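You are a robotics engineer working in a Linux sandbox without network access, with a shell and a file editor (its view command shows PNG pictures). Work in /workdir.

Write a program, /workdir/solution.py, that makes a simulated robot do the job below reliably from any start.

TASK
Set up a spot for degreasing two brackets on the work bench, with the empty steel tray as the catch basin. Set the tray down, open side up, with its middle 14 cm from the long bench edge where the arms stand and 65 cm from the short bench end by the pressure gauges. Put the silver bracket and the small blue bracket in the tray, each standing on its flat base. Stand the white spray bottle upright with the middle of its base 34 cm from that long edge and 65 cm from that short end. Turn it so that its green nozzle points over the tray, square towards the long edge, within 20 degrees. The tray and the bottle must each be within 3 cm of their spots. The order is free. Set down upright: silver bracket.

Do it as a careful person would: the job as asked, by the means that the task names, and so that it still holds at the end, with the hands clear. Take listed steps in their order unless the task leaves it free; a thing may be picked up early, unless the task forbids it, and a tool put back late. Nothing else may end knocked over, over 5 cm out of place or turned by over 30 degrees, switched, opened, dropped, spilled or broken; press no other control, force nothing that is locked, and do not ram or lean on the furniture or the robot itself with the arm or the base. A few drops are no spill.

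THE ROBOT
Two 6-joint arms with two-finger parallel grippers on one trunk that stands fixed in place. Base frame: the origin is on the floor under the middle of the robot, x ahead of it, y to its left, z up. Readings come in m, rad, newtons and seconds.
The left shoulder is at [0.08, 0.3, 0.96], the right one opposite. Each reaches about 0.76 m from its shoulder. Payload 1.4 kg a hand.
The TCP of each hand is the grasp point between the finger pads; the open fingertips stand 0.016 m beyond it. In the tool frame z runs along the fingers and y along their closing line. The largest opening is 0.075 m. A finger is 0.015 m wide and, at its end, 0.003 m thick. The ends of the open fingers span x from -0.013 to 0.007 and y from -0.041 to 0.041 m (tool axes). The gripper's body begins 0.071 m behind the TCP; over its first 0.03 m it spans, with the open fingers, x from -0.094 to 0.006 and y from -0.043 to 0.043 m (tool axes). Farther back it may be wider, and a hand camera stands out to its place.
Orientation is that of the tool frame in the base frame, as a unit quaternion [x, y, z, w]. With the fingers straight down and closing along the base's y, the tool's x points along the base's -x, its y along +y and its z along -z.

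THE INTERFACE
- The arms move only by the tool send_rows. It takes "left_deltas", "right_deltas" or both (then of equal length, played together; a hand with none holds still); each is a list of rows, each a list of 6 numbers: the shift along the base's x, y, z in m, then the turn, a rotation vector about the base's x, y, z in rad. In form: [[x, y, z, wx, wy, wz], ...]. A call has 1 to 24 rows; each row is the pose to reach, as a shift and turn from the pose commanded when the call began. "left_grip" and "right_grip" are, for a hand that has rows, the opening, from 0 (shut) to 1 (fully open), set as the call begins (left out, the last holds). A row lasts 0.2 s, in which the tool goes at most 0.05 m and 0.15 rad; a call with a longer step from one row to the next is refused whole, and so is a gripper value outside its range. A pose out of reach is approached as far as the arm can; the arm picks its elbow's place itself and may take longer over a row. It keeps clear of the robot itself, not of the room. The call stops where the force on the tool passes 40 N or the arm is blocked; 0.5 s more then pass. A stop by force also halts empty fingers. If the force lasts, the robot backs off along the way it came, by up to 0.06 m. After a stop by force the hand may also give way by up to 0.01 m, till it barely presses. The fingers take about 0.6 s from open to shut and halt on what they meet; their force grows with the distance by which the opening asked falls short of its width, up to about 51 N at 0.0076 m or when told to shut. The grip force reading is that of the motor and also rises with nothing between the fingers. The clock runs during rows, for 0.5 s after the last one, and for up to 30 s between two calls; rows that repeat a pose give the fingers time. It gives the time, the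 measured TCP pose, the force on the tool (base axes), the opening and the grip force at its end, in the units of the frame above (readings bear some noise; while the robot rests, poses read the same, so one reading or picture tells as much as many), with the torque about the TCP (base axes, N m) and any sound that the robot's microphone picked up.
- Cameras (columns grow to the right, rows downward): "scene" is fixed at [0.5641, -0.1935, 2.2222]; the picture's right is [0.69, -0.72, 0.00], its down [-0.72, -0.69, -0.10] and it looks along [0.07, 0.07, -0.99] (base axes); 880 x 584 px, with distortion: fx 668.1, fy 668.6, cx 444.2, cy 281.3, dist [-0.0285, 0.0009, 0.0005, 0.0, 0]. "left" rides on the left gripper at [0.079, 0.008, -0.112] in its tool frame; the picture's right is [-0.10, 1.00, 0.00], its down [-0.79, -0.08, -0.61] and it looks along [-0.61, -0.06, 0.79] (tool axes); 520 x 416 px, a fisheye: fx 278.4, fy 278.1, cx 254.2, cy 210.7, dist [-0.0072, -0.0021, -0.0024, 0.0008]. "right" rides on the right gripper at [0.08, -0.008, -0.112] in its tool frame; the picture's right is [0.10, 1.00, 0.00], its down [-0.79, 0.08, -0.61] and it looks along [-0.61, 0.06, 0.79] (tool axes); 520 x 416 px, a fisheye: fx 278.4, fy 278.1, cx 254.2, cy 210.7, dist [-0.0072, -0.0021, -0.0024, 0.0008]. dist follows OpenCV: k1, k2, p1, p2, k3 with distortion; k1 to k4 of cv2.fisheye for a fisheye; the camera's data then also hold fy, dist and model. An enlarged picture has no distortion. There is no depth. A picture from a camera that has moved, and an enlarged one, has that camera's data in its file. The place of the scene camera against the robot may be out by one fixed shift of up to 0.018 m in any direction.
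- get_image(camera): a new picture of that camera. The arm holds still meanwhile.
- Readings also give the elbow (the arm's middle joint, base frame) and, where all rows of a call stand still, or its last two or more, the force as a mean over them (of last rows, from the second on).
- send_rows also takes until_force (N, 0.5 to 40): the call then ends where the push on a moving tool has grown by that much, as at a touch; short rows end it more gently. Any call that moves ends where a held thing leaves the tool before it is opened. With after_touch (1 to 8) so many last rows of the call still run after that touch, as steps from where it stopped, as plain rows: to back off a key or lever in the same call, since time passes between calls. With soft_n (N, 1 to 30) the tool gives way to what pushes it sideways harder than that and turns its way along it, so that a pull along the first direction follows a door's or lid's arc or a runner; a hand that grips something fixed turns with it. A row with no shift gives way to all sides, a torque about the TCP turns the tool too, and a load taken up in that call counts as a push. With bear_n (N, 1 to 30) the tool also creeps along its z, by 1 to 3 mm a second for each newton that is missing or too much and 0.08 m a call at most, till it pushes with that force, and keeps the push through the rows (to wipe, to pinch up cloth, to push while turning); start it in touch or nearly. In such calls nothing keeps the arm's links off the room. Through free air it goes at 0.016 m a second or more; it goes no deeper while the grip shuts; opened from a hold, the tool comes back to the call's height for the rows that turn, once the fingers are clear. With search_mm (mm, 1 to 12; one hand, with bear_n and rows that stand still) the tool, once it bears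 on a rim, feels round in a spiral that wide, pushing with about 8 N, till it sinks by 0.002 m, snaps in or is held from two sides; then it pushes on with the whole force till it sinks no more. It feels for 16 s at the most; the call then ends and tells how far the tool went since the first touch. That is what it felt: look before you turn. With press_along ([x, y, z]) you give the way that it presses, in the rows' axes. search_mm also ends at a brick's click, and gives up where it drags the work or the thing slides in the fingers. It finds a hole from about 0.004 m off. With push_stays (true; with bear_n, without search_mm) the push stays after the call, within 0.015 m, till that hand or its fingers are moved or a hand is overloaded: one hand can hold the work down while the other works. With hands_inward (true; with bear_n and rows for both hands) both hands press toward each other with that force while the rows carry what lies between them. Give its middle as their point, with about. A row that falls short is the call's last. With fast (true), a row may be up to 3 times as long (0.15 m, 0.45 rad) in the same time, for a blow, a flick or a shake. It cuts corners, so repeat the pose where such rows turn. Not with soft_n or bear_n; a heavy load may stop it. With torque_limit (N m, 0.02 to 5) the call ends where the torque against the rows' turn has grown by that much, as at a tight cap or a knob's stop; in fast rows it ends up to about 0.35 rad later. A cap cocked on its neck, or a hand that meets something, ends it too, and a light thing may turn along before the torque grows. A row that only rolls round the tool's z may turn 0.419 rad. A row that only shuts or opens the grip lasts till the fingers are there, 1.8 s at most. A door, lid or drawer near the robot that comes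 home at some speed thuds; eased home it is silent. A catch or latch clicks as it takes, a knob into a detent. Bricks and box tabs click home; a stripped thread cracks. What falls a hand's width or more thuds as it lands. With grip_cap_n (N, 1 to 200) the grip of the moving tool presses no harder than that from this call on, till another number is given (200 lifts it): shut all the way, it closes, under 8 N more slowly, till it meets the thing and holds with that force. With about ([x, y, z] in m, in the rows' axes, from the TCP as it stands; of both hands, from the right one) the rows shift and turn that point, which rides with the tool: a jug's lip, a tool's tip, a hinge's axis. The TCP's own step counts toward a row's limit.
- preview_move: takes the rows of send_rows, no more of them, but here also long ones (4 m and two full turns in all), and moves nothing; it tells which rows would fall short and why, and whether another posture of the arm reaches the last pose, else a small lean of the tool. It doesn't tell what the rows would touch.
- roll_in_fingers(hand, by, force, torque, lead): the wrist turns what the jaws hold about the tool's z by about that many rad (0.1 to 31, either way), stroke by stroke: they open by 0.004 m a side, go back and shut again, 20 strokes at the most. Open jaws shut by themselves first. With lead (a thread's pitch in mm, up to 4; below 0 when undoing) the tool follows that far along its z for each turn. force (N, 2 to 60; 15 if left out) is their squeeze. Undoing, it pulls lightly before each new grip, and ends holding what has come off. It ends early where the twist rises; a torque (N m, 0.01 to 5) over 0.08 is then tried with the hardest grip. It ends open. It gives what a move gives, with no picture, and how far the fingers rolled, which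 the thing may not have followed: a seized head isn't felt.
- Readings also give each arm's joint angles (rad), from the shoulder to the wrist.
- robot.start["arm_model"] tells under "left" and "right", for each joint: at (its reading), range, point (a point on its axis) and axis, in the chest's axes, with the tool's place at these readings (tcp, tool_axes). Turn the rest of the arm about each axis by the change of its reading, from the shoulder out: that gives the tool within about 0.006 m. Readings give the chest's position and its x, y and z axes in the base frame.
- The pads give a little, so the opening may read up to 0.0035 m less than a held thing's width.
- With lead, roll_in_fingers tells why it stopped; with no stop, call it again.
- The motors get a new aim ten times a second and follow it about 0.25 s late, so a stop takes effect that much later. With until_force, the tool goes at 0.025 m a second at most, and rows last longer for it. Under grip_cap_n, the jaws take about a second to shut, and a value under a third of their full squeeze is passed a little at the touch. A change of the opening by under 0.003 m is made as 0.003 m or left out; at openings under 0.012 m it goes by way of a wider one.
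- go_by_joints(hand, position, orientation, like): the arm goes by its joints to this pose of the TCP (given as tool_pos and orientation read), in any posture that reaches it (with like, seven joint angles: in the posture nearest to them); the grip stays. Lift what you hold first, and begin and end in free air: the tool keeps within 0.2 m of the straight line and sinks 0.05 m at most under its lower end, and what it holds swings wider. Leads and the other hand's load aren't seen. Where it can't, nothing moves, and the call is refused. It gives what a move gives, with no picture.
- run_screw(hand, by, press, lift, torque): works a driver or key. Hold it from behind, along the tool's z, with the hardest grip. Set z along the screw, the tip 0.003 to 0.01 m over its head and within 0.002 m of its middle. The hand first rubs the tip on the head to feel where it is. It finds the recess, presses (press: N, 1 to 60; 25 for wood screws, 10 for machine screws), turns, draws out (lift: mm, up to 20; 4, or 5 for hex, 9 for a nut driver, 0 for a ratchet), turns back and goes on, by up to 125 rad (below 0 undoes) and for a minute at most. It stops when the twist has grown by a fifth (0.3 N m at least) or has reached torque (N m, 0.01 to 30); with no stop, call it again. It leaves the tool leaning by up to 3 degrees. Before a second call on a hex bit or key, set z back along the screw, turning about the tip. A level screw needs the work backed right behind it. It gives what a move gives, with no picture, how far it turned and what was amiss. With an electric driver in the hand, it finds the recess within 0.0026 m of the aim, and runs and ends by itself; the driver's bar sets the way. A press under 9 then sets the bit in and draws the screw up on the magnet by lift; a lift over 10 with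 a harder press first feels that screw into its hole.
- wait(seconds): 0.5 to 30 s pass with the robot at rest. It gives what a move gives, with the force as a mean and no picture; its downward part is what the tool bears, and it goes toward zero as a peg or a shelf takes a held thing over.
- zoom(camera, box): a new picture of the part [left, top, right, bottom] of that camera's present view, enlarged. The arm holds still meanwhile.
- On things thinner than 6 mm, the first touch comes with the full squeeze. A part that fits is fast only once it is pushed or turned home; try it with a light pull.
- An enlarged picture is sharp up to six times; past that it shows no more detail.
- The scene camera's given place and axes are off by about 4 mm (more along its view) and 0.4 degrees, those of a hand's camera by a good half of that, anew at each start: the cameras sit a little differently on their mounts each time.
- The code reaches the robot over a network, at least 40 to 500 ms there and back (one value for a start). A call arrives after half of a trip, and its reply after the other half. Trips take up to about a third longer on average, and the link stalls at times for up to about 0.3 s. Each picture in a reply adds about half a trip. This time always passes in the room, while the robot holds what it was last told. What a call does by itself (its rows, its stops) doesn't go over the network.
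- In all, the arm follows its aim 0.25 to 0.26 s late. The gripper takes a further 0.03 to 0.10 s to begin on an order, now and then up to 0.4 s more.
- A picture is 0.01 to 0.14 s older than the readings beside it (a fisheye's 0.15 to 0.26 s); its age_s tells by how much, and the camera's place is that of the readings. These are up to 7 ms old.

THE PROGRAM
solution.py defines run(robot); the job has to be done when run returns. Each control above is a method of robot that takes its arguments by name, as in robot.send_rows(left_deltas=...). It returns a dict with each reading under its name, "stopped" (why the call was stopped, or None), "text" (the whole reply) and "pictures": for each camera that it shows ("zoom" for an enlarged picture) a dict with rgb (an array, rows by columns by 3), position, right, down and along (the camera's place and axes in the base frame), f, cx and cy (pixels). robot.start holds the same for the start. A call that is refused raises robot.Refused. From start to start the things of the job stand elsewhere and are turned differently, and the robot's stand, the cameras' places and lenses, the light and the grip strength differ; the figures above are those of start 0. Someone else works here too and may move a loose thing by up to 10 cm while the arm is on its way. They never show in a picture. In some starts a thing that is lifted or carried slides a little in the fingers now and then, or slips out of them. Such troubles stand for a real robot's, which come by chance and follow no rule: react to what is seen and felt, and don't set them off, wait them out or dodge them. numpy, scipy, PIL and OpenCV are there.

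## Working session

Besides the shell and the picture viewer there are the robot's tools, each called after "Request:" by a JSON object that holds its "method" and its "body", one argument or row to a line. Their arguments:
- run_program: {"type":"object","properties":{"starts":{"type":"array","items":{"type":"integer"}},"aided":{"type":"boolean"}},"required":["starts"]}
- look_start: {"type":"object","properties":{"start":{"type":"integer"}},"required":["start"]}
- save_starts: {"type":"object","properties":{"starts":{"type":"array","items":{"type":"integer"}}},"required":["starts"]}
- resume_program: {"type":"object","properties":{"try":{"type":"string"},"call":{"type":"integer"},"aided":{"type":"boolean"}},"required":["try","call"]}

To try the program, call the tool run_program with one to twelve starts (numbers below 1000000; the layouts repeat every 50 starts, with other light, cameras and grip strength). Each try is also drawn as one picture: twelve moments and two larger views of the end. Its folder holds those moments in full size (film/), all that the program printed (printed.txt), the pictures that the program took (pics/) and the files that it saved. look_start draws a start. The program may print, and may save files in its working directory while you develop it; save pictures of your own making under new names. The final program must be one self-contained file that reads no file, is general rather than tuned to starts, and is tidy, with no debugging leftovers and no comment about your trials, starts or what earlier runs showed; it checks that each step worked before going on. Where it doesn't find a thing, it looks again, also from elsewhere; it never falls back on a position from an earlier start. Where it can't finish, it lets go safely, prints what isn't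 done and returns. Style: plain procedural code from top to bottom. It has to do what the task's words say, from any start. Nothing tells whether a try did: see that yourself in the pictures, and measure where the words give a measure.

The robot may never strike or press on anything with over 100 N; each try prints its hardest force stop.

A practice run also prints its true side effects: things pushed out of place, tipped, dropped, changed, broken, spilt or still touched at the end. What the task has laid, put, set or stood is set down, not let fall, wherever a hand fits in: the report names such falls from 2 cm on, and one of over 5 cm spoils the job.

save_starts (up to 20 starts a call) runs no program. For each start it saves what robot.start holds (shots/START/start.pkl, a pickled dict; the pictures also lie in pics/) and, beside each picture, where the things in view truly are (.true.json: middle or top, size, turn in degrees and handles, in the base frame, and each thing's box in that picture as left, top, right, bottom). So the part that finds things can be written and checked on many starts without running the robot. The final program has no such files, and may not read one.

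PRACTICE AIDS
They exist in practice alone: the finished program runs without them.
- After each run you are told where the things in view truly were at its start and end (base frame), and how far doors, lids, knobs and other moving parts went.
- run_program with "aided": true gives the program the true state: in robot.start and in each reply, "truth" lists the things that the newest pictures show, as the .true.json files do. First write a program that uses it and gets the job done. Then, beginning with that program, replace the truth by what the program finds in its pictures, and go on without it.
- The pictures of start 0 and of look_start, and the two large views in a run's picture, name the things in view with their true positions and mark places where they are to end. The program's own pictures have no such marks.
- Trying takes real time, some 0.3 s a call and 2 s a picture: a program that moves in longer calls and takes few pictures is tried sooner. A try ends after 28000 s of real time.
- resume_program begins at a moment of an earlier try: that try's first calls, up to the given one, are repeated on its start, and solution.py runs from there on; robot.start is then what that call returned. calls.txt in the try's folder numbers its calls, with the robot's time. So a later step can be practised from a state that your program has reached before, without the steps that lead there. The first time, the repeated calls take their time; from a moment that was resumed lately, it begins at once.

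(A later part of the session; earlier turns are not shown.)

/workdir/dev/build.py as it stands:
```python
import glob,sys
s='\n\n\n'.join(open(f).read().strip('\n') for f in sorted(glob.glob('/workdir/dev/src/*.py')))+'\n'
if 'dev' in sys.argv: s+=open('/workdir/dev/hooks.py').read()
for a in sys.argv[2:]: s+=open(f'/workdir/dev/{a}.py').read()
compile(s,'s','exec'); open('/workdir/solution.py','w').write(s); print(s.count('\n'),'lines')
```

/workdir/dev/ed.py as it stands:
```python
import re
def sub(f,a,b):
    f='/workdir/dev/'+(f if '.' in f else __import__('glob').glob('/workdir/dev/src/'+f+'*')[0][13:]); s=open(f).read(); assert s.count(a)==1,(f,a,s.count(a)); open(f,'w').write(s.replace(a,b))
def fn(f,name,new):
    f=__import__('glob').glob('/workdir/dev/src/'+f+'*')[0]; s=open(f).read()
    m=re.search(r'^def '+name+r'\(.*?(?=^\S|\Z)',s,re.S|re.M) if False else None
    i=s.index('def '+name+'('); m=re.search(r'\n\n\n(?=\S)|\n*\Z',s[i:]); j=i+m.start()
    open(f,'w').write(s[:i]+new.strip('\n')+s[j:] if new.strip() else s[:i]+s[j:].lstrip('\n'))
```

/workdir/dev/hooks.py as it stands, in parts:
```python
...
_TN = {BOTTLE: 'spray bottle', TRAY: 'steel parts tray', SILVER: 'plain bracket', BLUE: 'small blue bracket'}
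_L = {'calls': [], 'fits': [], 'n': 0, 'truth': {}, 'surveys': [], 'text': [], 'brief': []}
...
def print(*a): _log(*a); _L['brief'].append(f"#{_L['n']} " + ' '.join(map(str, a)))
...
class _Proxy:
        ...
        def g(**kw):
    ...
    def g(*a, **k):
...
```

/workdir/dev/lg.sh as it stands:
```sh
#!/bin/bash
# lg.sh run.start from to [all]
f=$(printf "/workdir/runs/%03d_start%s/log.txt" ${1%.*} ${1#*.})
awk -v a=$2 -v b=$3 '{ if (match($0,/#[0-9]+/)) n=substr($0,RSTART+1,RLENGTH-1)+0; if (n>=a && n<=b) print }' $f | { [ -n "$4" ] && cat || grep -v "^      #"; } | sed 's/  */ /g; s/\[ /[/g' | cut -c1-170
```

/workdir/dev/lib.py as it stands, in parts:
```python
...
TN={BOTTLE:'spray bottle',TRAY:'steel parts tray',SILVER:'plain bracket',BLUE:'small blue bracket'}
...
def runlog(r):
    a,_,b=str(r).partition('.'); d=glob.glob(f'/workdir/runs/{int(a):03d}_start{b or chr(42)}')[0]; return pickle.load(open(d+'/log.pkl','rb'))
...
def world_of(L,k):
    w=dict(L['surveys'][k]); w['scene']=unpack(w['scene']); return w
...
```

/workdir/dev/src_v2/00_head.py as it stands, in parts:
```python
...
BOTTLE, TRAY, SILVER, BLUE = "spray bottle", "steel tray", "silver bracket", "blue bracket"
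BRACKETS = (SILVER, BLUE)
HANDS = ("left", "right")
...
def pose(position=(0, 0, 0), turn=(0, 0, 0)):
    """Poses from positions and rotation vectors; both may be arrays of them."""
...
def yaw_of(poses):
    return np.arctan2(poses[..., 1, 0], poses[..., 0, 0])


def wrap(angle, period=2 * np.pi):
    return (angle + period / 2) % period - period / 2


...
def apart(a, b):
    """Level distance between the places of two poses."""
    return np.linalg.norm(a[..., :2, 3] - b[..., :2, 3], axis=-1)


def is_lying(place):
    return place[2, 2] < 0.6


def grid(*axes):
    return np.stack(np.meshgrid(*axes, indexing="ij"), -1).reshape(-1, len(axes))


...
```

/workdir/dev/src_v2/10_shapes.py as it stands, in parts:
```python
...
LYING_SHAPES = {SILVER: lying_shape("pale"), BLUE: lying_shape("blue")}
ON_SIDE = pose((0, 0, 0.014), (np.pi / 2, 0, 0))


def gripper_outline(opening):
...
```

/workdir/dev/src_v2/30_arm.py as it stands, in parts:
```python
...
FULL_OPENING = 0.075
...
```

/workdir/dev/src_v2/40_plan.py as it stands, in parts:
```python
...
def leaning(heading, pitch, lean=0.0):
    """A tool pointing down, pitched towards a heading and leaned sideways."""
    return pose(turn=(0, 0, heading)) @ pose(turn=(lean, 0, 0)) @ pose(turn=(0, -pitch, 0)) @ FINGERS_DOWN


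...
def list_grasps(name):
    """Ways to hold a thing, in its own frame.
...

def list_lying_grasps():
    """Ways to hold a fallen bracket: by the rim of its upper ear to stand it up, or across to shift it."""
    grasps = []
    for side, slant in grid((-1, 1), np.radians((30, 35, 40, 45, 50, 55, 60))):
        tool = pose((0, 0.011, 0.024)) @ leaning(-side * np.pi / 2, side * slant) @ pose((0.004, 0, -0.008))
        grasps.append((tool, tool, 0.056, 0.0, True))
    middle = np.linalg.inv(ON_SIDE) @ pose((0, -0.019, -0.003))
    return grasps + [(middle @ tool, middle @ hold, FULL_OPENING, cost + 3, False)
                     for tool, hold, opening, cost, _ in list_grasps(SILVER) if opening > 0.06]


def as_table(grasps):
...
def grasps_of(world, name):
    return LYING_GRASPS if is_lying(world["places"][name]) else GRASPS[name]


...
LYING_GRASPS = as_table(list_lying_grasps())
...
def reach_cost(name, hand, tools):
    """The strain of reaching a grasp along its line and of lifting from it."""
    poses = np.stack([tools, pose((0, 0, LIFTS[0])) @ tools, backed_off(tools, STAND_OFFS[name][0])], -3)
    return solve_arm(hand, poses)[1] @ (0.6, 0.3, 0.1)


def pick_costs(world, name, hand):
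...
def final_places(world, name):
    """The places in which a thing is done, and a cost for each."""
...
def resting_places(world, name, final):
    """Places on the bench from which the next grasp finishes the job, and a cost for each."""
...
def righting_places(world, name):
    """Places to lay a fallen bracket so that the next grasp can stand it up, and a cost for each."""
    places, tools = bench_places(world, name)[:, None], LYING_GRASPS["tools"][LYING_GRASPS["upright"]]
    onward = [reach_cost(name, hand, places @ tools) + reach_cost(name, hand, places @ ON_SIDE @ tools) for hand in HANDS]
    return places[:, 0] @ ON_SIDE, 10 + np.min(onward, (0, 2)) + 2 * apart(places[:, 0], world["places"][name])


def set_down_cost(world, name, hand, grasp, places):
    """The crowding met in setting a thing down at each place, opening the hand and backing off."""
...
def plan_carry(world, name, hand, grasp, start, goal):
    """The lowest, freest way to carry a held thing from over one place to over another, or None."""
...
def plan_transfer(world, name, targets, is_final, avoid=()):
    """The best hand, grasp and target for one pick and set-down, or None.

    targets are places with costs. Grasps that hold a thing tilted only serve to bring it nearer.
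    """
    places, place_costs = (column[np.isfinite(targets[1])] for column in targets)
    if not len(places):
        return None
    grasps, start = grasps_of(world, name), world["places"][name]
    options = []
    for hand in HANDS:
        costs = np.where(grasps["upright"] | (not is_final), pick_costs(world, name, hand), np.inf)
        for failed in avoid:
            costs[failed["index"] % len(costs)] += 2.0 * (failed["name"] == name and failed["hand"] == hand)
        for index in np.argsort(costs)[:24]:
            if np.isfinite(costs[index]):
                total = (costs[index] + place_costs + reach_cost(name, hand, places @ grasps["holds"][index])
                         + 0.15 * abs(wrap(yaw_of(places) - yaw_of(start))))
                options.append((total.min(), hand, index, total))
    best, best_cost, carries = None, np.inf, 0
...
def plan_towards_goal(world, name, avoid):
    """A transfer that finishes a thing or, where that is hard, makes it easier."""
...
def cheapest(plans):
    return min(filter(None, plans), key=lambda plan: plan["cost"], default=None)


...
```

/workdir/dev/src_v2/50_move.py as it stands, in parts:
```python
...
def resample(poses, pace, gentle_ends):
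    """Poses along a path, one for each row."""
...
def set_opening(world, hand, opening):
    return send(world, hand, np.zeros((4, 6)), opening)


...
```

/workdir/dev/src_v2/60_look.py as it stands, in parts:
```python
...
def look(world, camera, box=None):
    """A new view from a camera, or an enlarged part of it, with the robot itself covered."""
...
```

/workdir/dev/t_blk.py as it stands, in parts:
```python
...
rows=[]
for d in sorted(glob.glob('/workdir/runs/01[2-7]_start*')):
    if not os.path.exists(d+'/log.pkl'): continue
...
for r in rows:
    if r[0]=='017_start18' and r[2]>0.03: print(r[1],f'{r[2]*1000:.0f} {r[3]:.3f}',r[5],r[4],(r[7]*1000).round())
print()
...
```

```bash
cd /workdir/dev; sed -i 's/01\[2-7\]_start/018_start/; s/017_start18/018_start18/' t_blk.py; python t_blk.py | tail -22; ./lg.sh 18.23 40 86 all | cut -c1-150
```

```text
018_start21 27 58 0.162 4
018_start21 24 51 0.162 4
018_start21 30 60 0.161 3

21 39 0.128 5 False [  -3.   -3.   38.   54. -116.   -2.]
22 41 0.138 4 False [  -3.   -9.   39.   31. -130.  -34.]
23 42 0.132 4 False [  -2.   -8.   41.   23. -126.  -33.]
24 44 0.143 4 False [  -1.   -9.   43.   15. -137.  -38.]
25 45 0.145 4 False [  -1.   -9.   44.    5. -140.  -38.]
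26 46 0.140 4 False [  -3.   -9.   45.    0. -136.  -32.]
27 48 0.141 4 False [  -4.   -9.   47.   -3. -137.  -34.]
29 48 0.142 3 False [  -4.   -9.   47.   -5. -137.  -38.]
30 48 0.141 3 False [  -4.   -9.   47.  -10. -137.  -31.]

018_start18 max up 0.047 max down -0.014 []
018_start19 max up 0.051 max down -0.019 []
018_start21 max up 0.059 max down -0.01 []
018_start22 max up 0.053 max down -0.013 []
018_start23 max up 0.058 max down -0.017 []
018_start24 max up 0.051 max down -0.013 []
018_start26 max up 0.05 max down -0.015 []
018_start3 max up 0.054 max down -0.02 []
 fit11 #40 zoom silver q0.73 at [0.509 0.285 0.9 ] d[0 0 0] tilt[0. 0.] err [1 4 0] -0deg 0.5s
blue b r rel c16 p57 h16
PLAN g7.3 to [0.533 -0.42 ] 120 1.8s
 pick_up #40
 #41 t67.6 r n10 d[250. 194. -17.] -> [490. -217. 1086.] F[-6.4, -4.6, -6.0] w0.0678 
 #42 t70.2 r n10 d[-7. 320. -102.] -> [484. 102. 984.] F[-4.2, -6.6, -1.1] w0.0678 
 fit12 #43 hand blue b q0.76 at [0.574 0.099 0.895] d[8 0 -5] tilt[0.5 -1.2] err [8 4 -5] 0deg 0.3s
 calibrate #43
 misread [-0.6 -0.7 0.3 0.4 1.1 2.6] bench [0.477 -0.888]
 #44 t71.9 r n3 d[15. -2. -6.] -> [499. 100. 980.] F[-6.1, -8.4, -1.9] w0.0678 
 #45 t73.4 r n4 d[34. -2. -23.] -> [534. 100. 959.] F[-6.4, -6.2, -0.8] w0.0678 
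 fit13 #46 hand blue b q0.69 at [0.575 0.095 0.897] d[2 -3 0] tilt[0.3 -0.8] err [9 0 -3] 0deg 0.3s
 calibrate #46
 misread [-0.7 -0.9 0.6 0.2 1.3 2.7] bench [0.479 -0.889]
 #47 t74.9 r n2 d[6. -5. -4.] -> [540. 96. 960.] F[0.1, 0.8, 1.9] w0.0678 
 #48 t76.1 r n3 d[16. -1. -13.] -> [557. 94. 943.] F[-6.6, -6.6, -1.8] w0.0678 
 #49 t77.3 r n3 d[17. -0. -8.] -> [574. 94. 935.] F[-8.4, -8.4, -1.9] w0.0678 
 #50 t79.0 r n4 d[0. 0. 0.] -> [579. 97. 946.] F[-2.3, -2.6, 0.6] w0.0 
 TRUE #50 small blue bracket [0.564, 0.101, 0.919] yaw-59.0 tilt0 foot0.9 moved [-2. 6. 0.] -7.0
 let_go #50
 #51 t80.6 r n4 d[0. 0. 0.] -> [575. 94. 936.] F[-5.4, -5.4, -1.1] w0.0464 
 #52 t82.0 r n4 d[-23. 1. 36.] -> [553. 95. 958.] F[6.7, 7.1, 1.4] w0.0464 
 #53 t83.5 r n4 d[-30. -0. 30.] -> [524. 95. 987.] F[7.0, 7.3, 0.7] w0.0464 
 #54 t86.1 r n10 d[-12. -321. 103.] -> [513. -225. 1095.] F[3.8, 2.1, 1.8] w0.0464 
 #55 t88.7 r n10 d[-266. -182. 1.] -> [246. -410. 1102.] F[1.6, 1.6, 0.7] w0.0464 
 placed err [-27 -520 0] -2deg
The blue bracket wasn't set down as planned: the fingers missed it.
 survey #55
 fit14 #57 zoom spray q0.78 at [0.823 -0.236 0.9 ] d[0 0 0] tilt[0. 0.] err [2 5 0] 0deg 0.5s
 fit15 #58 zoom steel q0.74 at [0.712 0.267 0.9 ] d[1 0 0] tilt[0. 0.] err [4 4 0] -0deg 0.6s
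 fit16 #59 zoom blue b q0.87 at [0.567 0.106 0.9 ] d[-3 6 0] tilt[0. 0.] err [3 5 0] 0deg 0.7s
 fit17 #60 zoom silver q0.73 at [0.513 0.285 0.9 ] d[0 0 0] tilt[0. -0.] err [5 4 0] -0deg 0.7s
blue b r rel c15 p57 h16
PLAN g5.7 to [0.577 -0.419] 30 1.9s
 pick_up #60
 #61 t99.4 r n11 d[234. 141. -5.] -> [475. -270. 1093.] F[-7.3, 1.3, -5.2] w0.0682 
 #62 t102.1 r n10 d[70. 295. -112.] -> [546. 25. 987.] F[-12.4, -4.7, -2.7] w0.0682 
 fit18 #63 hand blue b q0.79 at [0.561 0.114 0.899] d[-6 8 -1] tilt[0.3 -0.8] err [-3 13 -1] 1deg 0.3s
 calibrate #63
 misread [-0.6 -0.8 0.7 0.2 1.7 2.8] bench [0.477 -0.886]
 #64 t103.9 r n3 d[-3. 10. -10.] -> [546. 34. 984.] F[-0.3, -0.2, 2.7] w0.0682 
 #65 t105.3 r n4 d[4. 33. -28.] -> [547. 67. 950.] F[-7.5, -3.4, -0.5] w0.0682 
 fit19 #66 hand blue b q0.73 at [0.564 0.112 0.901] d[0 1 1] tilt[0.5 -1.3] err [0 11 1] 0deg 0.3s
 calibrate #66
 misread [-0.6 -0.7 0.7 0.1 2. 2.9] bench [0.477 -0.886]
 #67 t106.9 r n2 d[5. 4. 3.] -> [554. 72. 954.] F[0.0, -0.7, 0.8] w0.0682 
 #68 t108.2 r n3 d[3. 16. -11.] -> [555. 87. 942.] F[-2.7, -2.5, 0.7] w0.0682 
 #69 t109.4 r n3 d[5. 17. -9.] -> [562. 105. 935.] F[-8.9, -4.7, -1.4] w0.0682 
 #70 t110.4 r n2 d[-2. -1. -2.] -> [560. 105. 933.] F[-10.9, -7.5, -1.4] w0.0682 
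 #71 t112.1 r n4 d[0. 0. 0.] -> [560. 105. 935.] F[0.9, 0.1, 1.4] w0.0374 
 TRUE #71 small blue bracket [0.564, 0.101, 0.92] yaw-57.0 tilt2 foot0.9 moved [0. 0. 1.] 1.0
 carry #71
 #72 t113.3 r n3 d[0. 1. 14.] -> [558. 104. 939.] F[-7.8, -4.9, -2.3] w0.0374 
 TRUE #72 small blue bracket [0.561, 0.099, 0.924] yaw-58.0 tilt2 foot0.904 moved [-3. -2. 4.] -1.0
 #73 t114.3 r n2 d[2. 2. 9.] -> [560. 105. 946.] F[-6.9, -3.8, -2.2] w0.0374 
 TRUE #73 small blue bracket [0.563, 0.101, 0.931] yaw-58.0 tilt2 foot0.91 moved [2. 2. 7.] 0.0
 #74 t115.4 r n2 d[1. 0. 3.] -> [561. 106. 947.] F[-3.3, -1.8, -2.1] w0.0374 
 TRUE #74 small blue bracket [0.565, 0.102, 0.932] yaw-57.0 tilt2 foot0.911 moved [2. 1. 1.] 1.0
 fit20 #75 hand blue b q0.69 at [0.566 0.111 0.914] d[0 -1 -1] tilt[-1.3 1.1] err [1 9 1] -1deg 0.6s
 #76 t117.8 r n5 d[-2. -61. 0.] -> [560. 51. 951.] F[-0.7, 0.0, 0.1] w0.0 stopped in row 5 (right hand): the held thing left the tool; the commanded p
 TRUE #76 small blue bracket [0.558, 0.067, 0.919] yaw-45.0 tilt0 foot0.9 moved [-7. -35. -13.] 12.0
 let_go #76
 #77 t119.7 r n4 d[0. 0. 0.] -> [563. 53. 954.] F[-0.3, 0.1, 0.1] w0.0461 
 TRUE #77 small blue bracket [0.545, 0.073, 0.919] yaw-45.0 tilt0 foot0.9 moved [-13. 6. 0.] 0.0
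 #78 t121.1 r n4 d[-10. -21. 36.] -> [552. 32. 984.] F[6.6, 2.8, 0.5] w0.0461 
 TRUE #78 small blue bracket [0.542, 0.072, 0.919] yaw-45.0 tilt0 foot0.9 moved [-3. -1. 0.] 0.0
 #79 t122.3 r n3 d[-11. -27. 22.] -> [542. 6. 1004.] F[3.6, 2.5, 0.2] w0.0461 
 #80 t125.0 r n10 d[-90. -298. 93.] -> [452. -293. 1101.] F[1.2, 1.1, -0.5] w0.0461 
 #81 t127.7 r n10 d[-204. -113. -4.] -> [248. -408. 1100.] F[0.8, -2.1, 3.8] w0.0461 
 placed err [33 -488 0] 75deg
The blue bracket wasn't set down as planned: stopped in row 5 (right hand): the held thing left the tool; the commanded pose is now the measured one.
 survey #81
 fit21 #83 zoom spray q0.78 at [0.821 -0.233 0.9 ] d[0 0 0] tilt[0. 0.] err [0 8 0] 0deg 0.4s
 fit22 #84 zoom steel q0.73 at [0.709 0.269 0.9 ] d[-1 0 0] tilt[0. 0.] err [1 6 0] 1deg 0.5s
 fit23 #85 zoom blue b q0.86 at [0.545 0.079 0.9 ] d[-22 22 0] tilt[-0. 0.] err [3 7 0] -0deg 0.7s
 fit24 #86 zoom silver q0.73 at [0.511 0.288 0.9 ] d[0 0 0] tilt[0. 0.] err [3 7 0] -0deg 1.0s
blue b r rel c11 p57 h16
PLAN g4.0 to [0.575 -0.416] 150 2.0s
 pick_up #86
```

```bash
cd /workdir/dev; cat > m_drop.py <<'E'

_convey = convey; _dropped = set()
def convey(world, plan, places):
    n = plan['name']
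    if n in BRACKETS and plan['final'] and n not in _dropped and len(places) > 5:
        _dropped.add(n)
        fine = resample(places, (0.003, 0.05), False)
        loc = (np.linalg.inv(world['places'][TRAY]) @ fine)[:, :2, 3]
        depth = np.minimum(0.098 - abs(loc[:, 0]), 0.06 - abs(loc[:, 1]))
        want = np.random.default_rng(int(1e4 * world['bench'][1, 3] ** 2) + len(_dropped)).uniform(-0.012, 0.014)
        k = np.flatnonzero(depth > want)[0]
        j = apart(places, fine[k]).argmin()
        r = _convey(world, plan, np.vstack([places[:max(j - 1, 1)], fine[k:k + 1]]))
        if r: return r
        set_opening(world, plan['hand'], 0.06); set_opening(world, plan['hand'], 0.06); look(world, plan['hand'])
        t = _L['truth'][_TN[n]]; print('DROP', round(want * 1000), 'tilt', t['tilt'], t['foot_top_z'])
        return 'dropped'
    return _convey(world, plan, places)
E
python build.py dev m_drop
```

```text
1696 lines
```

Request:
{"method": "run_program", "body": {
  "starts": [53,66,72,74,71],
  "aided": true
}}

```text
start 53: the program ran to its end; ended at 315 s after 186 calls; force stops 0; side effects: bracket tipped; picture: runs/019_start53/film.png
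truly, at the start (base frame, m): steel parts tray middle [0.577, 0.246, 0.911], turned -90.0 degrees; work bench front top [0.46, 0.02, 0.9], turned -90.0 degrees; plain bracket middle [0.392, 0.263, 0.919], turned 31.0 degrees; parts tray top [0.577, 0.246, 0.903], turned -90.0 degrees; small blue bracket middle [0.405, 0.183, 0.919], turned 7.0 degrees; spray bottle middle [0.44, 0.041, 1.035], turned 50.0 degrees; work bench top [0.85, -0.33, 0.9], turned -90.0 degrees; spray bottle trigger middle [0.417, 0.013, 1.125], turned to -0.0 degrees (shut 0.0, open 20.0); hose offcut middle [0.566, 0.58, 0.905], turned -90.0 degrees; sponge middle [0.64, -0.6, 0.916]
truly, at the end (base frame, m): steel parts tray middle [0.476, -0.155, 0.911], turned -90.0 degrees; work bench front top [0.46, 0.02, 0.9], turned -90.0 degrees; plain bracket middle [0.468, -0.016, 0.914], turned 3.0 degrees; parts tray top [0.476, -0.155, 0.903], turned -90.0 degrees; small blue bracket middle [0.469, -0.2, 0.923], turned -1.0 degrees; spray bottle middle [0.667, -0.142, 1.035], turned 4.0 degrees; work bench top [0.85, -0.33, 0.9], turned -90.0 degrees; hose offcut middle [0.566, 0.58, 0.905], turned -90.0 degrees
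truly, parts that move: spray bottle trigger turns from 0 (shut) to 20 (open) degrees: -0 at the start, -0 to -0 on the way, -0 at the end; air vent button slides from 0 (shut) to 3 (open) mm: -0 at the start, -0 to -0 on the way, -0 at the end; air start button slides from 0 (shut) to 3 (open) mm: -0 at the start, -0 to -0 on the way, -0 at the end; lift platen slides from 0 (shut) to 100 (open) mm: 100 at the start, 100 to 100 on the way, 100 at the end; pusher slides from 0 (shut) to 112 (open) mm: 0 at the start, 0 to 0 on the way, 0 at the end; clamp jaw slides from 0 (shut) to 58 (open) mm: 0 at the start, 0 to 0 on the way, 0 at the end
#8 spot [-1.  2.] | #8 spray  r FIN c0 p100 h0 | #42 steel  l FIN c2 p35 h16 | #77 blue b r FIN c2 p52 h42 | #102 DROP 9 tilt 0 [0.922, 0.96] | #106 The blue bracket wasn't set down as planned: dropped. | #111 LEAN ['blue'] | #111 blue b r FIN c1 p24 h42 | #150 silver l FIN c1 p52 h42 | #176 DROP 1 tilt 90 [0.9, 0.928] | #181 The silver bracket wasn't set down as planned: dropped. | #186 PLAN none ['silver bracket'] | #186 Not done: silver bracket. | #186 FAIL T8 B8 4deg [False, True] [0, 0, 90, 0]

start 66: the program ran to its end; ended at 302 s after 199 calls; force stops 0; side effects: blue part tipped; picture: runs/019_start66/film.png
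truly, at the start (base frame, m): steel parts tray middle [0.641, 0.189, 0.911], turned -90.0 degrees; work bench front top [0.46, -0.03, 0.9], turned -90.0 degrees; plain bracket middle [0.371, 0.183, 0.919], turned 57.0 degrees; parts tray top [0.641, 0.189, 0.903], turned -90.0 degrees; small blue bracket middle [0.401, 0.268, 0.919], turned 45.0 degrees; spray bottle middle [0.568, 0.007, 1.035], turned 50.0 degrees; work bench top [0.85, -0.38, 0.9], turned -90.0 degrees; hose offcut middle [0.566, 0.53, 0.905], turned -90.0 degrees; spray bottle trigger middle [0.545, -0.021, 1.125], turned to -0.0 degrees (shut 0.0, open 20.0)
truly, at the end (base frame, m): steel parts tray middle [0.473, -0.194, 0.911], turned -90.0 degrees; work bench front top [0.46, -0.03, 0.9], turned -90.0 degrees; plain bracket middle [0.475, -0.24, 0.923], turned 0.0 degrees; parts tray top [0.473, -0.194, 0.903], turned -90.0 degrees; small blue bracket middle [0.48, -0.041, 0.914], turned -7.0 degrees; spray bottle middle [0.668, -0.189, 1.035], turned 1.0 degrees; work bench top [0.85, -0.38, 0.9], turned -90.0 degrees; hose offcut middle [0.566, 0.53, 0.905], turned -90.0 degrees; spray bottle trigger middle [0.632, -0.19, 1.125], turned to -0.0 degrees (shut 0.0, open 20.0)
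truly, parts that move: spray bottle trigger turns from 0 (shut) to 20 (open) degrees: -0 at the start, -0 to -0 on the way, -0 at the end; air vent button slides from 0 (shut) to 3 (open) mm: -0 at the start, -0 to -0 on the way, -0 at the end; air start button slides from 0 (shut) to 3 (open) mm: -0 at the start, -0 to -0 on the way, -0 at the end; lift platen slides from 0 (shut) to 100 (open) mm: 100 at the start, 100 to 100 on the way, 100 at the end; pusher slides from 0 (shut) to 112 (open) mm: 0 at the start, 0 to 0 on the way, 0 at the end; clamp jaw slides from 0 (shut) to 58 (open) mm: 0 at the start, 0 to 0 on the way, 0 at the end
#8 spot [ 1. 10.] | #8 spray  r FIN c0 p100 h0 | #42 steel  l FIN c2 p44 h16 | #82 silver r FIN c1 p45 h42 | #108 DROP 6 tilt 0 [0.922, 0.96] | #112 The silver bracket wasn't set down as planned: dropped. | #119 LEAN ['silv'] | #119 silver r FIN c1 p24 h42 | #158 blue b l FIN c2 p45 h42 | #186 DROP 4 tilt 90 [0.9, 0.928] | #191 The blue bracket wasn't set down as planned: dropped. | #199 PLAN none ['blue bracket'] | #199 Not done: blue bracket. | #199 FAIL T7 B11 1deg [True, False] [0, 0, 0, 90]

start 72: the program ran to its end; ended at 639 s after 314 calls; force stops 0; side effects: bracket tipped; picture: runs/019_start72/film.png
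truly, at the start (base frame, m): steel parts tray middle [0.623, 0.275, 0.911], turned -90.0 degrees; work bench front top [0.46, -0.03, 0.9], turned -90.0 degrees; plain bracket middle [0.381, 0.202, 0.919], turned 61.0 degrees; parts tray top [0.623, 0.275, 0.903], turned -90.0 degrees; small blue bracket middle [0.494, 0.262, 0.919], turned 15.0 degrees; spray bottle middle [0.486, 0.021, 1.035], turned 50.0 degrees; work bench top [0.85, -0.38, 0.9], turned -90.0 degrees; spray bottle trigger middle [0.463, -0.007, 1.125], turned to -0.0 degrees (shut 0.0, open 20.0); hose offcut middle [0.573, 0.53, 0.905], turned -90.0 degrees
truly, at the end (base frame, m): steel parts tray middle [0.474, -0.191, 0.911], turned -90.0 degrees; work bench front top [0.46, -0.03, 0.9], turned -90.0 degrees; plain bracket middle [0.437, -0.028, 0.914], turned -10.0 degrees; parts tray top [0.474, -0.191, 0.903], turned -90.0 degrees; small blue bracket middle [0.471, -0.236, 0.923], turned 0.0 degrees; spray bottle middle [0.667, -0.197, 1.035], turned 2.0 degrees; work bench top [0.85, -0.38, 0.9], turned -90.0 degrees; hose offcut middle [0.573, 0.53, 0.905], turned -90.0 degrees; spray bottle trigger middle [0.63, -0.198, 1.125], turned to -0.0 degrees (shut 0.0, open 20.0)
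truly, parts that move: spray bottle trigger turns from 0 (shut) to 20 (open) degrees: -0 at the start, -0 to -0 on the way, -0 at the end; air vent button slides from 0 (shut) to 3 (open) mm: -0 at the start, -0 to -0 on the way, -0 at the end; air start button slides from 0 (shut) to 3 (open) mm: -0 at the start, -0 to -0 on the way, -0 at the end; lift platen slides from 0 (shut) to 100 (open) mm: 100 at the start, 100 to 100 on the way, 100 at the end; pusher slides from 0 (shut) to 112 (open) mm: 0 at the start, 0 to 0 on the way, 0 at the end; clamp jaw slides from 0 (shut) to 58 (open) mm: 0 at the start, 0 to 0 on the way, 0 at the end; lift lever turns from -25 (shut) to 25 (open) degrees: 25 at the start, 25 to 25 on the way, 25 at the end; lift speed knob turns from 0 (shut) to 180 (open) degrees: 90 at the start, 90 to 90 on the way, 90 at the end
#8 spot [-1.  7.] | #8 spray  r FIN c0 p100 h0 | #41 steel  l FIN c3 p44 h16 | #79 silver r FIN c1 p45 h42 | #108 DROP -6 tilt 90 [0.9, 0.928] | #112 The silver bracket wasn't set down as planned: dropped. | #119 blue b l FIN c4 p45 h42 | #149 DROP -10 tilt 0 [0.9, 0.938] | #154 The blue bracket wasn't set down as planned: dropped. | #159 LEAN ['silv', 'blue'] | #159 blue b r FIN c7 p52 h42 | #198 LEAN ['blue'] | #198 blue b r rel c7 p35 h42 | #238 LEAN ['blue'] | #238 steel  r FIN c5 p44 h16 | #277 blue b r FIN c1 p35 h42 | #314 PLAN none ['silver bracket'] | #314 Not done: silver bracket. | #314 FAIL T10 B3 2deg [False, True] [0, 0, 90, 0]

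start 74: the program ran to its end; ended at 336 s after 233 calls; force stops 0; side effects: blue part tipped; bracket tipped; picture: runs/019_start74/film.png
truly, at the start (base frame, m): steel parts tray middle [0.512, 0.241, 0.911], turned -90.0 degrees; work bench front top [0.46, -0.13, 0.9], turned -90.0 degrees; plain bracket middle [0.345, 0.223, 0.919], turned -96.0 degrees; parts tray top [0.512, 0.241, 0.903], turned -90.0 degrees; small blue bracket middle [0.563, 0.064, 0.919], turned 98.0 degrees; spray bottle middle [0.554, -0.072, 1.035], turned 50.0 degrees; work bench top [0.85, -0.48, 0.9], turned -90.0 degrees; hose offcut middle [0.557, 0.43, 0.905], turned -90.0 degrees
truly, at the end (base frame, m): steel parts tray middle [0.471, -0.298, 0.911], turned -90.0 degrees; work bench front top [0.46, -0.13, 0.9], turned -90.0 degrees; plain bracket middle [0.483, -0.255, 0.918], turned -165.0 degrees; parts tray top [0.471, -0.298, 0.903], turned -90.0 degrees; small blue bracket middle [0.449, -0.35, 0.918], turned 5.0 degrees; spray bottle middle [0.663, -0.297, 1.035], turned 2.0 degrees; work bench top [0.85, -0.48, 0.9], turned -90.0 degrees; hose offcut middle [0.557, 0.43, 0.905], turned -90.0 degrees; spray bottle trigger middle [0.626, -0.298, 1.125], turned to -0.0 degrees (shut 0.0, open 20.0)
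truly, parts that move: spray bottle trigger turns from 0 (shut) to 20 (open) degrees: -0 at the start, -0 to -0 on the way, -0 at the end; air vent button slides from 0 (shut) to 3 (open) mm: -0 at the start, -0 to -0 on the way, -0 at the end; air start button slides from 0 (shut) to 3 (open) mm: -0 at the start, -0 to -0 on the way, -0 at the end; lift platen slides from 0 (shut) to 100 (open) mm: 100 at the start, 100 to 100 on the way, 100 at the end; pusher slides from 0 (shut) to 112 (open) mm: 0 at the start, 0 to 0 on the way, 0 at the end; clamp jaw slides from 0 (shut) to 58 (open) mm: 0 at the start, 0 to 0 on the way, 0 at the end; lift lever turns from -25 (shut) to 25 (open) degrees: 25 at the start, 25 to 25 on the way, 25 at the end
#8 spot [-2.  8.] | #8 spray  r FIN c0 p100 h0 | #40 steel  r FIN c5 p54 h42 | #47 The steel tray wasn't set down as planned: the hand camera doesn't show it where it was. | #53 blue b r rel c9 p52 h16 | #101 steel  l rel c8 p44 h16 | #118 The steel tray wasn't set down as planned: stopped in row 1 (left hand): the held thing left the tool; the commanded pose is now the measured one. | #123 steel  r FIN c4 p50 h16 | #165 blue b r FIN c1 p24 h42 | #184 DROP 5 tilt 90 [0.904, 0.932] | #188 The blue bracket wasn't set down as planned: dropped. | #193 LEAN ['blue'] | #193 silver r FIN c1 p45 h42 | #224 DROP 12 tilt 90 [0.904, 0.932] | #228 The silver bracket wasn't set down as planned: dropped. | #233 LEAN ['blue'] | #233 PLAN none ['silver bracket', 'blue bracket'] | #233 Not done: silver bracket, blue bracket. | #233 FAIL T2 B5 2deg  [0, 0, 90, 90]

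start 71: the program ran to its end; ended at 436 s after 260 calls; force stops 0; side effects: none; picture: runs/019_start71/film.png
truly, at the start (base frame, m): steel parts tray middle [0.66, 0.188, 0.911], turned -90.0 degrees; work bench front top [0.51, -0.08, 0.9], turned -90.0 degrees; plain bracket middle [0.533, 0.246, 0.919], turned -102.0 degrees; parts tray top [0.66, 0.188, 0.903], turned -90.0 degrees; small blue bracket middle [0.411, 0.044, 0.919], turned 10.0 degrees; spray bottle middle [0.519, 0.009, 1.035], turned 50.0 degrees; work bench top [0.9, -0.43, 0.9], turned -90.0 degrees; hose offcut middle [0.6, 0.48, 0.905], turned -90.0 degrees
truly, at the end (base frame, m): steel parts tray middle [0.525, -0.253, 0.911], turned -105.0 degrees; work bench front top [0.51, -0.08, 0.9], turned -90.0 degrees; plain bracket middle [0.533, -0.208, 0.923], turned 164.0 degrees; parts tray top [0.525, -0.253, 0.903], turned -105.0 degrees; small blue bracket middle [0.511, -0.299, 0.923], turned 26.0 degrees; spray bottle middle [0.715, -0.243, 1.035], turned 2.0 degrees; work bench top [0.9, -0.43, 0.9], turned -90.0 degrees; hose offcut middle [0.6, 0.48, 0.905], turned -90.0 degrees
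truly, parts that move: air vent button slides from 0 (shut) to 3 (open) mm: -0 at the start, -0 to -0 on the way, -0 at the end; air start button slides from 0 (shut) to 3 (open) mm: -0 at the start, -0 to -0 on the way, -0 at the end; spray bottle trigger turns from 0 (shut) to 20 (open) degrees: -0 at the start, -0 to -0 on the way, -0 at the end; lift platen slides from 0 (shut) to 100 (open) mm: 100 at the start, 100 to 100 on the way, 100 at the end; pusher slides from 0 (shut) to 112 (open) mm: 0 at the start, 0 to 0 on the way, 0 at the end; clamp jaw slides from 0 (shut) to 58 (open) mm: 0 at the start, 0 to 0 on the way, 0 at the end
#8 spot [-2.  4.] | #8 spray  r FIN c0 p100 h0 | #42 steel  l FIN c8 p50 h16 | #81 blue b r FIN c1 p24 h42 | #106 DROP 3 tilt 0 [0.922, 0.96] | #110 The blue bracket wasn't set down as planned: dropped. | #115 LEAN ['blue'] | #115 blue b r FIN c6 p35 h42 | #156 silver l rel c9 p35 h16 | #197 silver r FIN c1 p24 h42 | #215 DROP 0 tilt 0 [0.922, 0.96] | #219 The silver bracket wasn't set down as planned: dropped. | #224 LEAN ['silv'] | #224 silver r FIN c5 p24 h42 | #260 The job is done. | #260 OK T6 B7 2deg
```

```bash
cd /workdir/dev; cat > t_ly.py <<'E'
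from lib import *
for r,name in (('19.53',SILVER),('19.66',BLUE),('19.72',SILVER),('19.74',SILVER),('19.74',BLUE)):
    L=runlog(r); w=world_of(L,-1); p=w['places'].get(name)
    print(r,name,None if p is None else (p[:3,3],np.degrees(yaw_of(p)).round(),p[2,:3].round(1)), {k:v for k,v in L['truth'][TN[name]].items() if k in('centre','yaw','tilt')})
    if p is None: continue
    for hand in HANDS:
        c=pick_costs(w,name,hand); g=grasps_of(w,name)
        print('  ',hand,'upright',c[g['upright']].round(1),'other',np.sort(c[~g['upright']])[:3].round(1))
    t0=time.time(); pl=plan_towards_goal(w,name,[]); print('  plan',pl and (pl['hand'],pl['final'],pl['cost'],pl['index'],pl['target'][:3,3]),time.time()-t0)
E
python t_ly.py; ./lg.sh 19.53 181 186
```

```text
19.53 silver bracket (array([ 0.465, -0.031,  0.914]), np.float64(-178.0), array([0., 1., 0.])) {'centre': [0.468, -0.016, 0.914], 'yaw': 3.0, 'tilt': 90}
   left upright [inf 2.9 2.9 2.9 2.9 2.9 3.  inf inf inf inf inf inf inf] other [9.3 9.4 9.5]
   right upright [inf inf inf inf inf inf inf inf inf inf inf inf inf inf] other [9.4 9.5 9.7]
  plan None 6.814365863800049
19.66 blue bracket (array([ 0.473, -0.054,  0.914]), np.float64(173.0), array([0., 1., 0.])) {'centre': [0.48, -0.041, 0.914], 'yaw': -7.0, 'tilt': 90}
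   left upright [inf 2.9 2.9 3.  inf inf inf inf 7.  4.3 4.5 4.7 4.9 5.1] other [5.2 5.5 5.6]
   right upright [inf inf inf inf inf inf inf inf inf inf inf inf inf inf] other [5.  5.2 5.5]
  plan None 5.550009250640869
19.72 silver bracket (array([ 0.435, -0.048,  0.914]), np.float64(170.0), array([0., 1., 0.])) {'centre': [0.437, -0.028, 0.914], 'yaw': -10.0, 'tilt': 90}
   left upright [inf 3.  2.9 2.9 3.  3.1 inf inf 6.7 4.  4.3 4.5 4.7 4.8] other [3.2 3.3 3.4]
   right upright [inf inf inf inf inf inf inf inf inf inf inf inf inf inf] other [3.2 3.3 3.4]
  plan None 5.688043594360352
19.74 silver bracket (array([ 0.468, -0.236,  0.918]), np.float64(15.0), array([0., 1., 0.])) {'centre': [0.483, -0.255, 0.918], 'yaw': -165.0, 'tilt': 90}
   left upright [inf inf inf inf inf inf inf inf inf inf inf inf inf inf] other [19.4 21.   inf]
   right upright [inf inf inf inf inf inf inf inf inf inf inf inf inf inf] other [4.4 4.5 4.6]
  plan None 2.8969955444335938
19.74 blue bracket (array([ 0.44 , -0.368,  0.918]), np.float64(-176.0), array([0., 1., 0.])) {'centre': [0.449, -0.35, 0.918], 'yaw': 5.0, 'tilt': 90}
   left upright [inf inf inf inf inf inf inf inf inf inf inf inf inf inf] other [inf inf inf]
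   right upright [inf inf inf inf inf inf inf inf inf inf inf inf inf inf] other [8.1 8.1 8.2]
  plan None 3.83573317527771
 placed err [2 -93 9] -3deg
The silver bracket wasn't set down as planned: dropped.
 survey #181
 fit50 #183 zoom spray q0.67 at [0.662 -0.138 0.9 ] d[0 0 0] tilt[-0. 0.] err [-8 3 0] -0deg 1.0s
 fit51 #184 zoom steel q0.79 at [0.47 -0.153 0.9 ] d[0 0 0] tilt[-0. -0.] err [-6 2 0] -0deg 0.8s
 fit52 #185 zoom blue b q0.84 at [0.464 -0.196 0.904] d[0 0 0] tilt[0. 0.] err [-5 4 0] -0deg 1.0s
 fit53 #186 zoom silver q0.44 at [0.441 -0.069 0.9 ] d[-19 -12 0] tilt[-0. 0.] err [-27 -53 5] -1deg 1.1s
 fit54 #186 zoom silver q0.80 at [0.465 -0.031 0.918] d[5 26 0] tilt[-2.5 57.2] err [-3 -15 23] -1deg 1.3s
PLAN none ['silver bracket']
Not done: silver bracket.
FAIL T8 B8 4deg [False, True] [0, 0, 90, 0]
```

```bash
cd /workdir/dev; cat > t_ly2.py <<'E'
from lib import *
L=runlog('19.53'); w=world_of(L,-1); name=SILVER; g=grasps_of(w,name); start=w['places'][name]
final=final_places(w,name); rest=resting_places(w,name,final); right=righting_places(w,name)
for label,(places,pc) in (('final',final),('rest',rest),('right',right)):
    ok=np.isfinite(pc); places,pc=places[ok],pc[ok]
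    for idx in (1,3,5,6):
        hold=g['holds'][idx]; rc=reach_cost(name,'left',places@hold); tot=pc+rc; few=np.argsort(tot)[:150]; few=few[np.isfinite(tot[few])]
        if not len(few): print(label,idx,'unreachable'); continue
        sd=set_down_cost(w,name,'left',hold,places[few]); t=tot[few]+sd
        print(label,idx,len(few),tot[few].min().round(1),t.min().round(1),end=' ')
        if np.isfinite(t.min()):
            tg=places[few[t.argmin()]]; path,c=plan_carry(w,name,'left',hold,start,tg); print(tg[:3,3],np.degrees(yaw_of(tg)).round(),c,end='')
        print()
print(g['tools'][3]); print(start@g['tools'][3])
E
python t_ly2.py
```

```text
final 1 unreachable
final 3 1 4.3 9.6 [ 0.47  -0.101  0.904] 105.0 inf
final 5 6 1.1 9.2 [ 0.47  -0.101  0.904] -15.0 inf
final 6 5 1.4 inf 
rest 1 94 5.9 5.9 [0.425 0.074 0.9  ] -0.0 inf
rest 3 99 5.8 6.0 [0.425 0.074 0.9  ] -0.0 inf
rest 5 94 6.0 9.2 [0.385 0.074 0.9  ] 120.0 inf
rest 6 84 6.2 16.3 [0.385 0.074 0.9  ] 120.0 inf
right 1 unreachable
right 3 unreachable
right 5 unreachable
right 6 unreachable
[[-0.    -1.    -0.     0.   ]
 [-0.707  0.    -0.707  0.014]
 [ 0.707  0.    -0.707  0.032]
 [ 0.     0.     0.     1.   ]]
[[-0.03   0.999  0.03   0.463]
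 [ 0.706  0.043 -0.706  0.001]
 [-0.707  0.    -0.707  0.928]
 [ 0.     0.     0.     1.   ]]
```

```bash
cd /workdir/dev; cat > e6.py <<'E'
from ed import *
fn('40','list_lying_grasps','''
def list_lying_grasps():
    """Ways to hold a fallen bracket: by the rim of its upper ear to tip it up, or across to shift it."""
    grasps = []
    for side, slant in grid((-1, 1), np.radians((12, 20, 28, 36, 44, 50, 56))):
        tool = pose((0, 0.011, 0.024)) @ leaning(-side * np.pi / 2, side * (np.pi / 2 - slant)) @ pose((0.004, 0, -0.006))
        grasps.append((tool, tool, 0.056, 0.0, False))
    middle = np.linalg.inv(ON_SIDE) @ pose((0, -0.019, -0.003))
    return grasps + [(middle @ tool, middle @ hold, FULL_OPENING, cost + 3, False)
                     for tool, hold, opening, cost, _ in list_grasps(SILVER) if opening > 0.06]
''')
fn('40','righting_places','')
fn('40','plan_towards_goal','''
def plan_righting(world, name, avoid):
    """A transfer that tips a fallen bracket back on its base or, where that is hard, lays it down more handily."""
    start, by_rim = world["places"][name], LYING_GRASPS["tools"][LYING_GRASPS["costs"] == 0]
    places, costs = resting_places(world, name, final_places(world, name))
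    turning = abs(wrap(yaw_of(places) - yaw_of(start)))
    plan = plan_transfer(world, name, (places @ HALF_UP, costs + turning), False, avoid)
    if plan is None or plan["cost"] > 16:
        onward = [sum(reach_cost(name, hand, places[:, None] @ tilt @ by_rim) for tilt in (ON_SIDE, HALF_UP)) for hand in HANDS]
        costs = 12 + np.min(onward, (0, 2)) + 2 * apart(places, start) + 0.5 * turning
        plan = cheapest([plan, plan_transfer(world, name, (places @ ON_SIDE, costs), False, avoid)])
    return plan


def plan_towards_goal(world, name, avoid):
    """A transfer that finishes a thing or, where that is hard, makes it easier."""
    if is_lying(world["places"][name]):
        return plan_righting(world, name, avoid)
    final = final_places(world, name)
    plan = plan_transfer(world, name, final, True, avoid)
    if plan is None or plan["cost"] > 8:
        plan = cheapest([plan, plan_transfer(world, name, resting_places(world, name, final), False, avoid)])
    return plan
''')
sub('10','ON_SIDE = pose((0, 0, 0.014), (np.pi / 2, 0, 0))\n','ON_SIDE = pose((0, 0, 0.014), (np.pi / 2, 0, 0))\nHALF_UP = pose((0, 0, 0.0066), (0.49, 0, 0))  # from this tilt a bracket settles on its base\n')
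E
python e6.py; sed -i "s/g\['upright'\]/(g['costs']==0)/g" t_ly.py; python t_ly.py
```

```text
19.53 silver bracket (array([ 0.465, -0.031,  0.914]), np.float64(-178.0), array([0., 1., 0.])) {'centre': [0.468, -0.016, 0.914], 'yaw': 3.0, 'tilt': 90}
   left upright [inf inf 3.5 3.6 3.9 3.9 3.8 inf inf inf inf inf inf inf] other [9.3 9.4 9.5]
   right upright [inf inf inf inf inf inf inf inf inf inf inf inf inf inf] other [9.4 9.5 9.7]
  plan ('left', False, np.float64(10.353042189235472), np.int64(2), array([0.387, 0.394, 0.907])) 1.0177881717681885
19.66 blue bracket (array([ 0.473, -0.054,  0.914]), np.float64(173.0), array([0., 1., 0.])) {'centre': [0.48, -0.041, 0.914], 'yaw': -7.0, 'tilt': 90}
   left upright [ inf  inf  inf  inf  4.   3.9  3.9  inf  inf  inf  6.5  6.5  6.5 10.4] other [5.2 5.5 5.6]
   right upright [inf inf inf inf inf inf inf inf inf inf inf inf inf inf] other [5.  5.2 5.5]
  plan ('left', False, np.float64(10.962748088231994), np.int64(5), array([0.381, 0.235, 0.907])) 1.2800517082214355
19.72 silver bracket (array([ 0.435, -0.048,  0.914]), np.float64(170.0), array([0., 1., 0.])) {'centre': [0.437, -0.028, 0.914], 'yaw': -10.0, 'tilt': 90}
   left upright [ inf  inf  inf  3.7  3.9  3.9  3.9  inf  inf  6.1  6.3  6.3  6.2 10. ] other [3.2 3.3 3.4]
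   right upright [inf inf inf inf inf inf inf inf inf inf inf inf inf inf] other [3.2 3.3 3.4]
  plan ('left', False, np.float64(10.884070836199697), np.int64(3), array([0.429, 0.224, 0.907])) 2.8103902339935303
19.74 silver bracket (array([ 0.468, -0.236,  0.918]), np.float64(15.0), array([0., 1., 0.])) {'centre': [0.483, -0.255, 0.918], 'yaw': -165.0, 'tilt': 90}
   left upright [inf inf inf inf inf inf inf inf inf inf inf inf inf inf] other [19.4 21.   inf]
   right upright [inf inf inf inf inf inf inf inf inf inf inf inf inf inf] other [4.4 4.5 4.6]
  plan ('right', False, np.float64(17.583300730951574), np.int64(234), array([ 0.373, -0.474,  0.907])) 4.726445436477661
19.74 blue bracket (array([ 0.44 , -0.368,  0.918]), np.float64(-176.0), array([0., 1., 0.])) {'centre': [0.449, -0.35, 0.918], 'yaw': 5.0, 'tilt': 90}
   left upright [inf inf inf inf inf inf inf inf inf inf inf inf inf inf] other [inf inf inf]
   right upright [inf inf inf inf inf inf inf inf inf inf inf inf inf inf] other [8.1 8.1 8.2]
  plan ('right', False, np.float64(15.365487118641017), np.int64(771), array([ 0.375, -0.114,  0.907])) 3.197247266769409
```

```bash
cd /workdir/dev; cat > e7.py <<'E'
from ed import *
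sub('40','grasps.append((tool, tool, 0.056, 0.0, False))','grasps.append((tool, tool, 0.056, 0.0, True))')
sub('40','LYING_GRASPS["tools"][LYING_GRASPS["costs"] == 0]','LYING_GRASPS["tools"][LYING_GRASPS["upright"]]')
sub('40','''    options = []
    for hand in HANDS:
        costs = np.where(grasps["upright"] | (not is_final), pick_costs''','''    any_grasp = is_lying(places[0]) if is_lying(start) else not is_final
    options = []
    for hand in HANDS:
        costs = np.where(grasps["upright"] | any_grasp, pick_costs''')
E
python e7.py; python t_ly.py | grep plan; python build.py dev; cat ../runs/019_start53/calls.txt | sed -n 178,186p
```

```text
  plan ('left', False, np.float64(10.353042189235472), np.int64(2), array([0.387, 0.394, 0.907])) 0.60162353515625
  plan ('left', False, np.float64(10.962748088231994), np.int64(5), array([0.381, 0.235, 0.907])) 0.54703688621521
  plan ('left', False, np.float64(10.884070836199697), np.int64(3), array([0.429, 0.224, 0.907])) 0.5621926784515381
  plan None 0.8054614067077637
  plan None 0.8146653175354004
1686 lines
178 300.7 s send_rows
179 302.4 s send_rows
180 305.0 s send_rows
181 307.4 s send_rows
182 307.7 s get_image
183 309.3 s zoom
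184 311.3 s zoom
185 312.8 s zoom
186 314.7 s zoom
```

```bash
cd /workdir/dev; cat > t_ly2.py <<'E'
from lib import *
L=runlog('19.74'); w=world_of(L,-1); name=SILVER; g=grasps_of(w,name); start=w['places'][name]
by_rim=LYING_GRASPS["tools"][LYING_GRASPS["upright"]]
places,costs=resting_places(w,name,final_places(w,name))
onward = [sum(reach_cost(name, hand, places[:, None] @ tilt @ by_rim) for tilt in (ON_SIDE, HALF_UP)) for hand in HANDS]
pc=np.min(onward,(0,2)); print(np.isfinite(pc).sum(),np.sort(pc)[:5])
ok=np.isfinite(pc); places=places[ok]@ON_SIDE; pc=pc[ok]
c=pick_costs(w,name,'right')
for idx in np.argsort(c)[:6]:
    hold=g['holds'][idx]; rc=reach_cost(name,'right',places@hold); tot=pc+rc; few=np.argsort(tot)[:150]; few=few[np.isfinite(tot[few])]
    if not len(few): print(idx,'unreachable'); continue
    sd=set_down_cost(w,name,'right',hold,places[few]); t=tot[few]+sd
    print(idx,c[idx].round(1),len(few),tot[few].min().round(1),t.min().round(1),end=' ')
    if np.isfinite(t.min()):
        tg=places[few[t.argmin()]]; path,cc=plan_carry(w,name,'right',hold,start@g['tools'][idx]@np.linalg.inv(hold),tg); print(tg[:3,3],np.degrees(yaw_of(tg)).round(),cc,end='')
    print()
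E
python t_ly2.py
```

```text
0 [inf inf inf inf inf]
283 unreachable
332 unreachable
381 unreachable
430 unreachable
234 unreachable
290 unreachable
```

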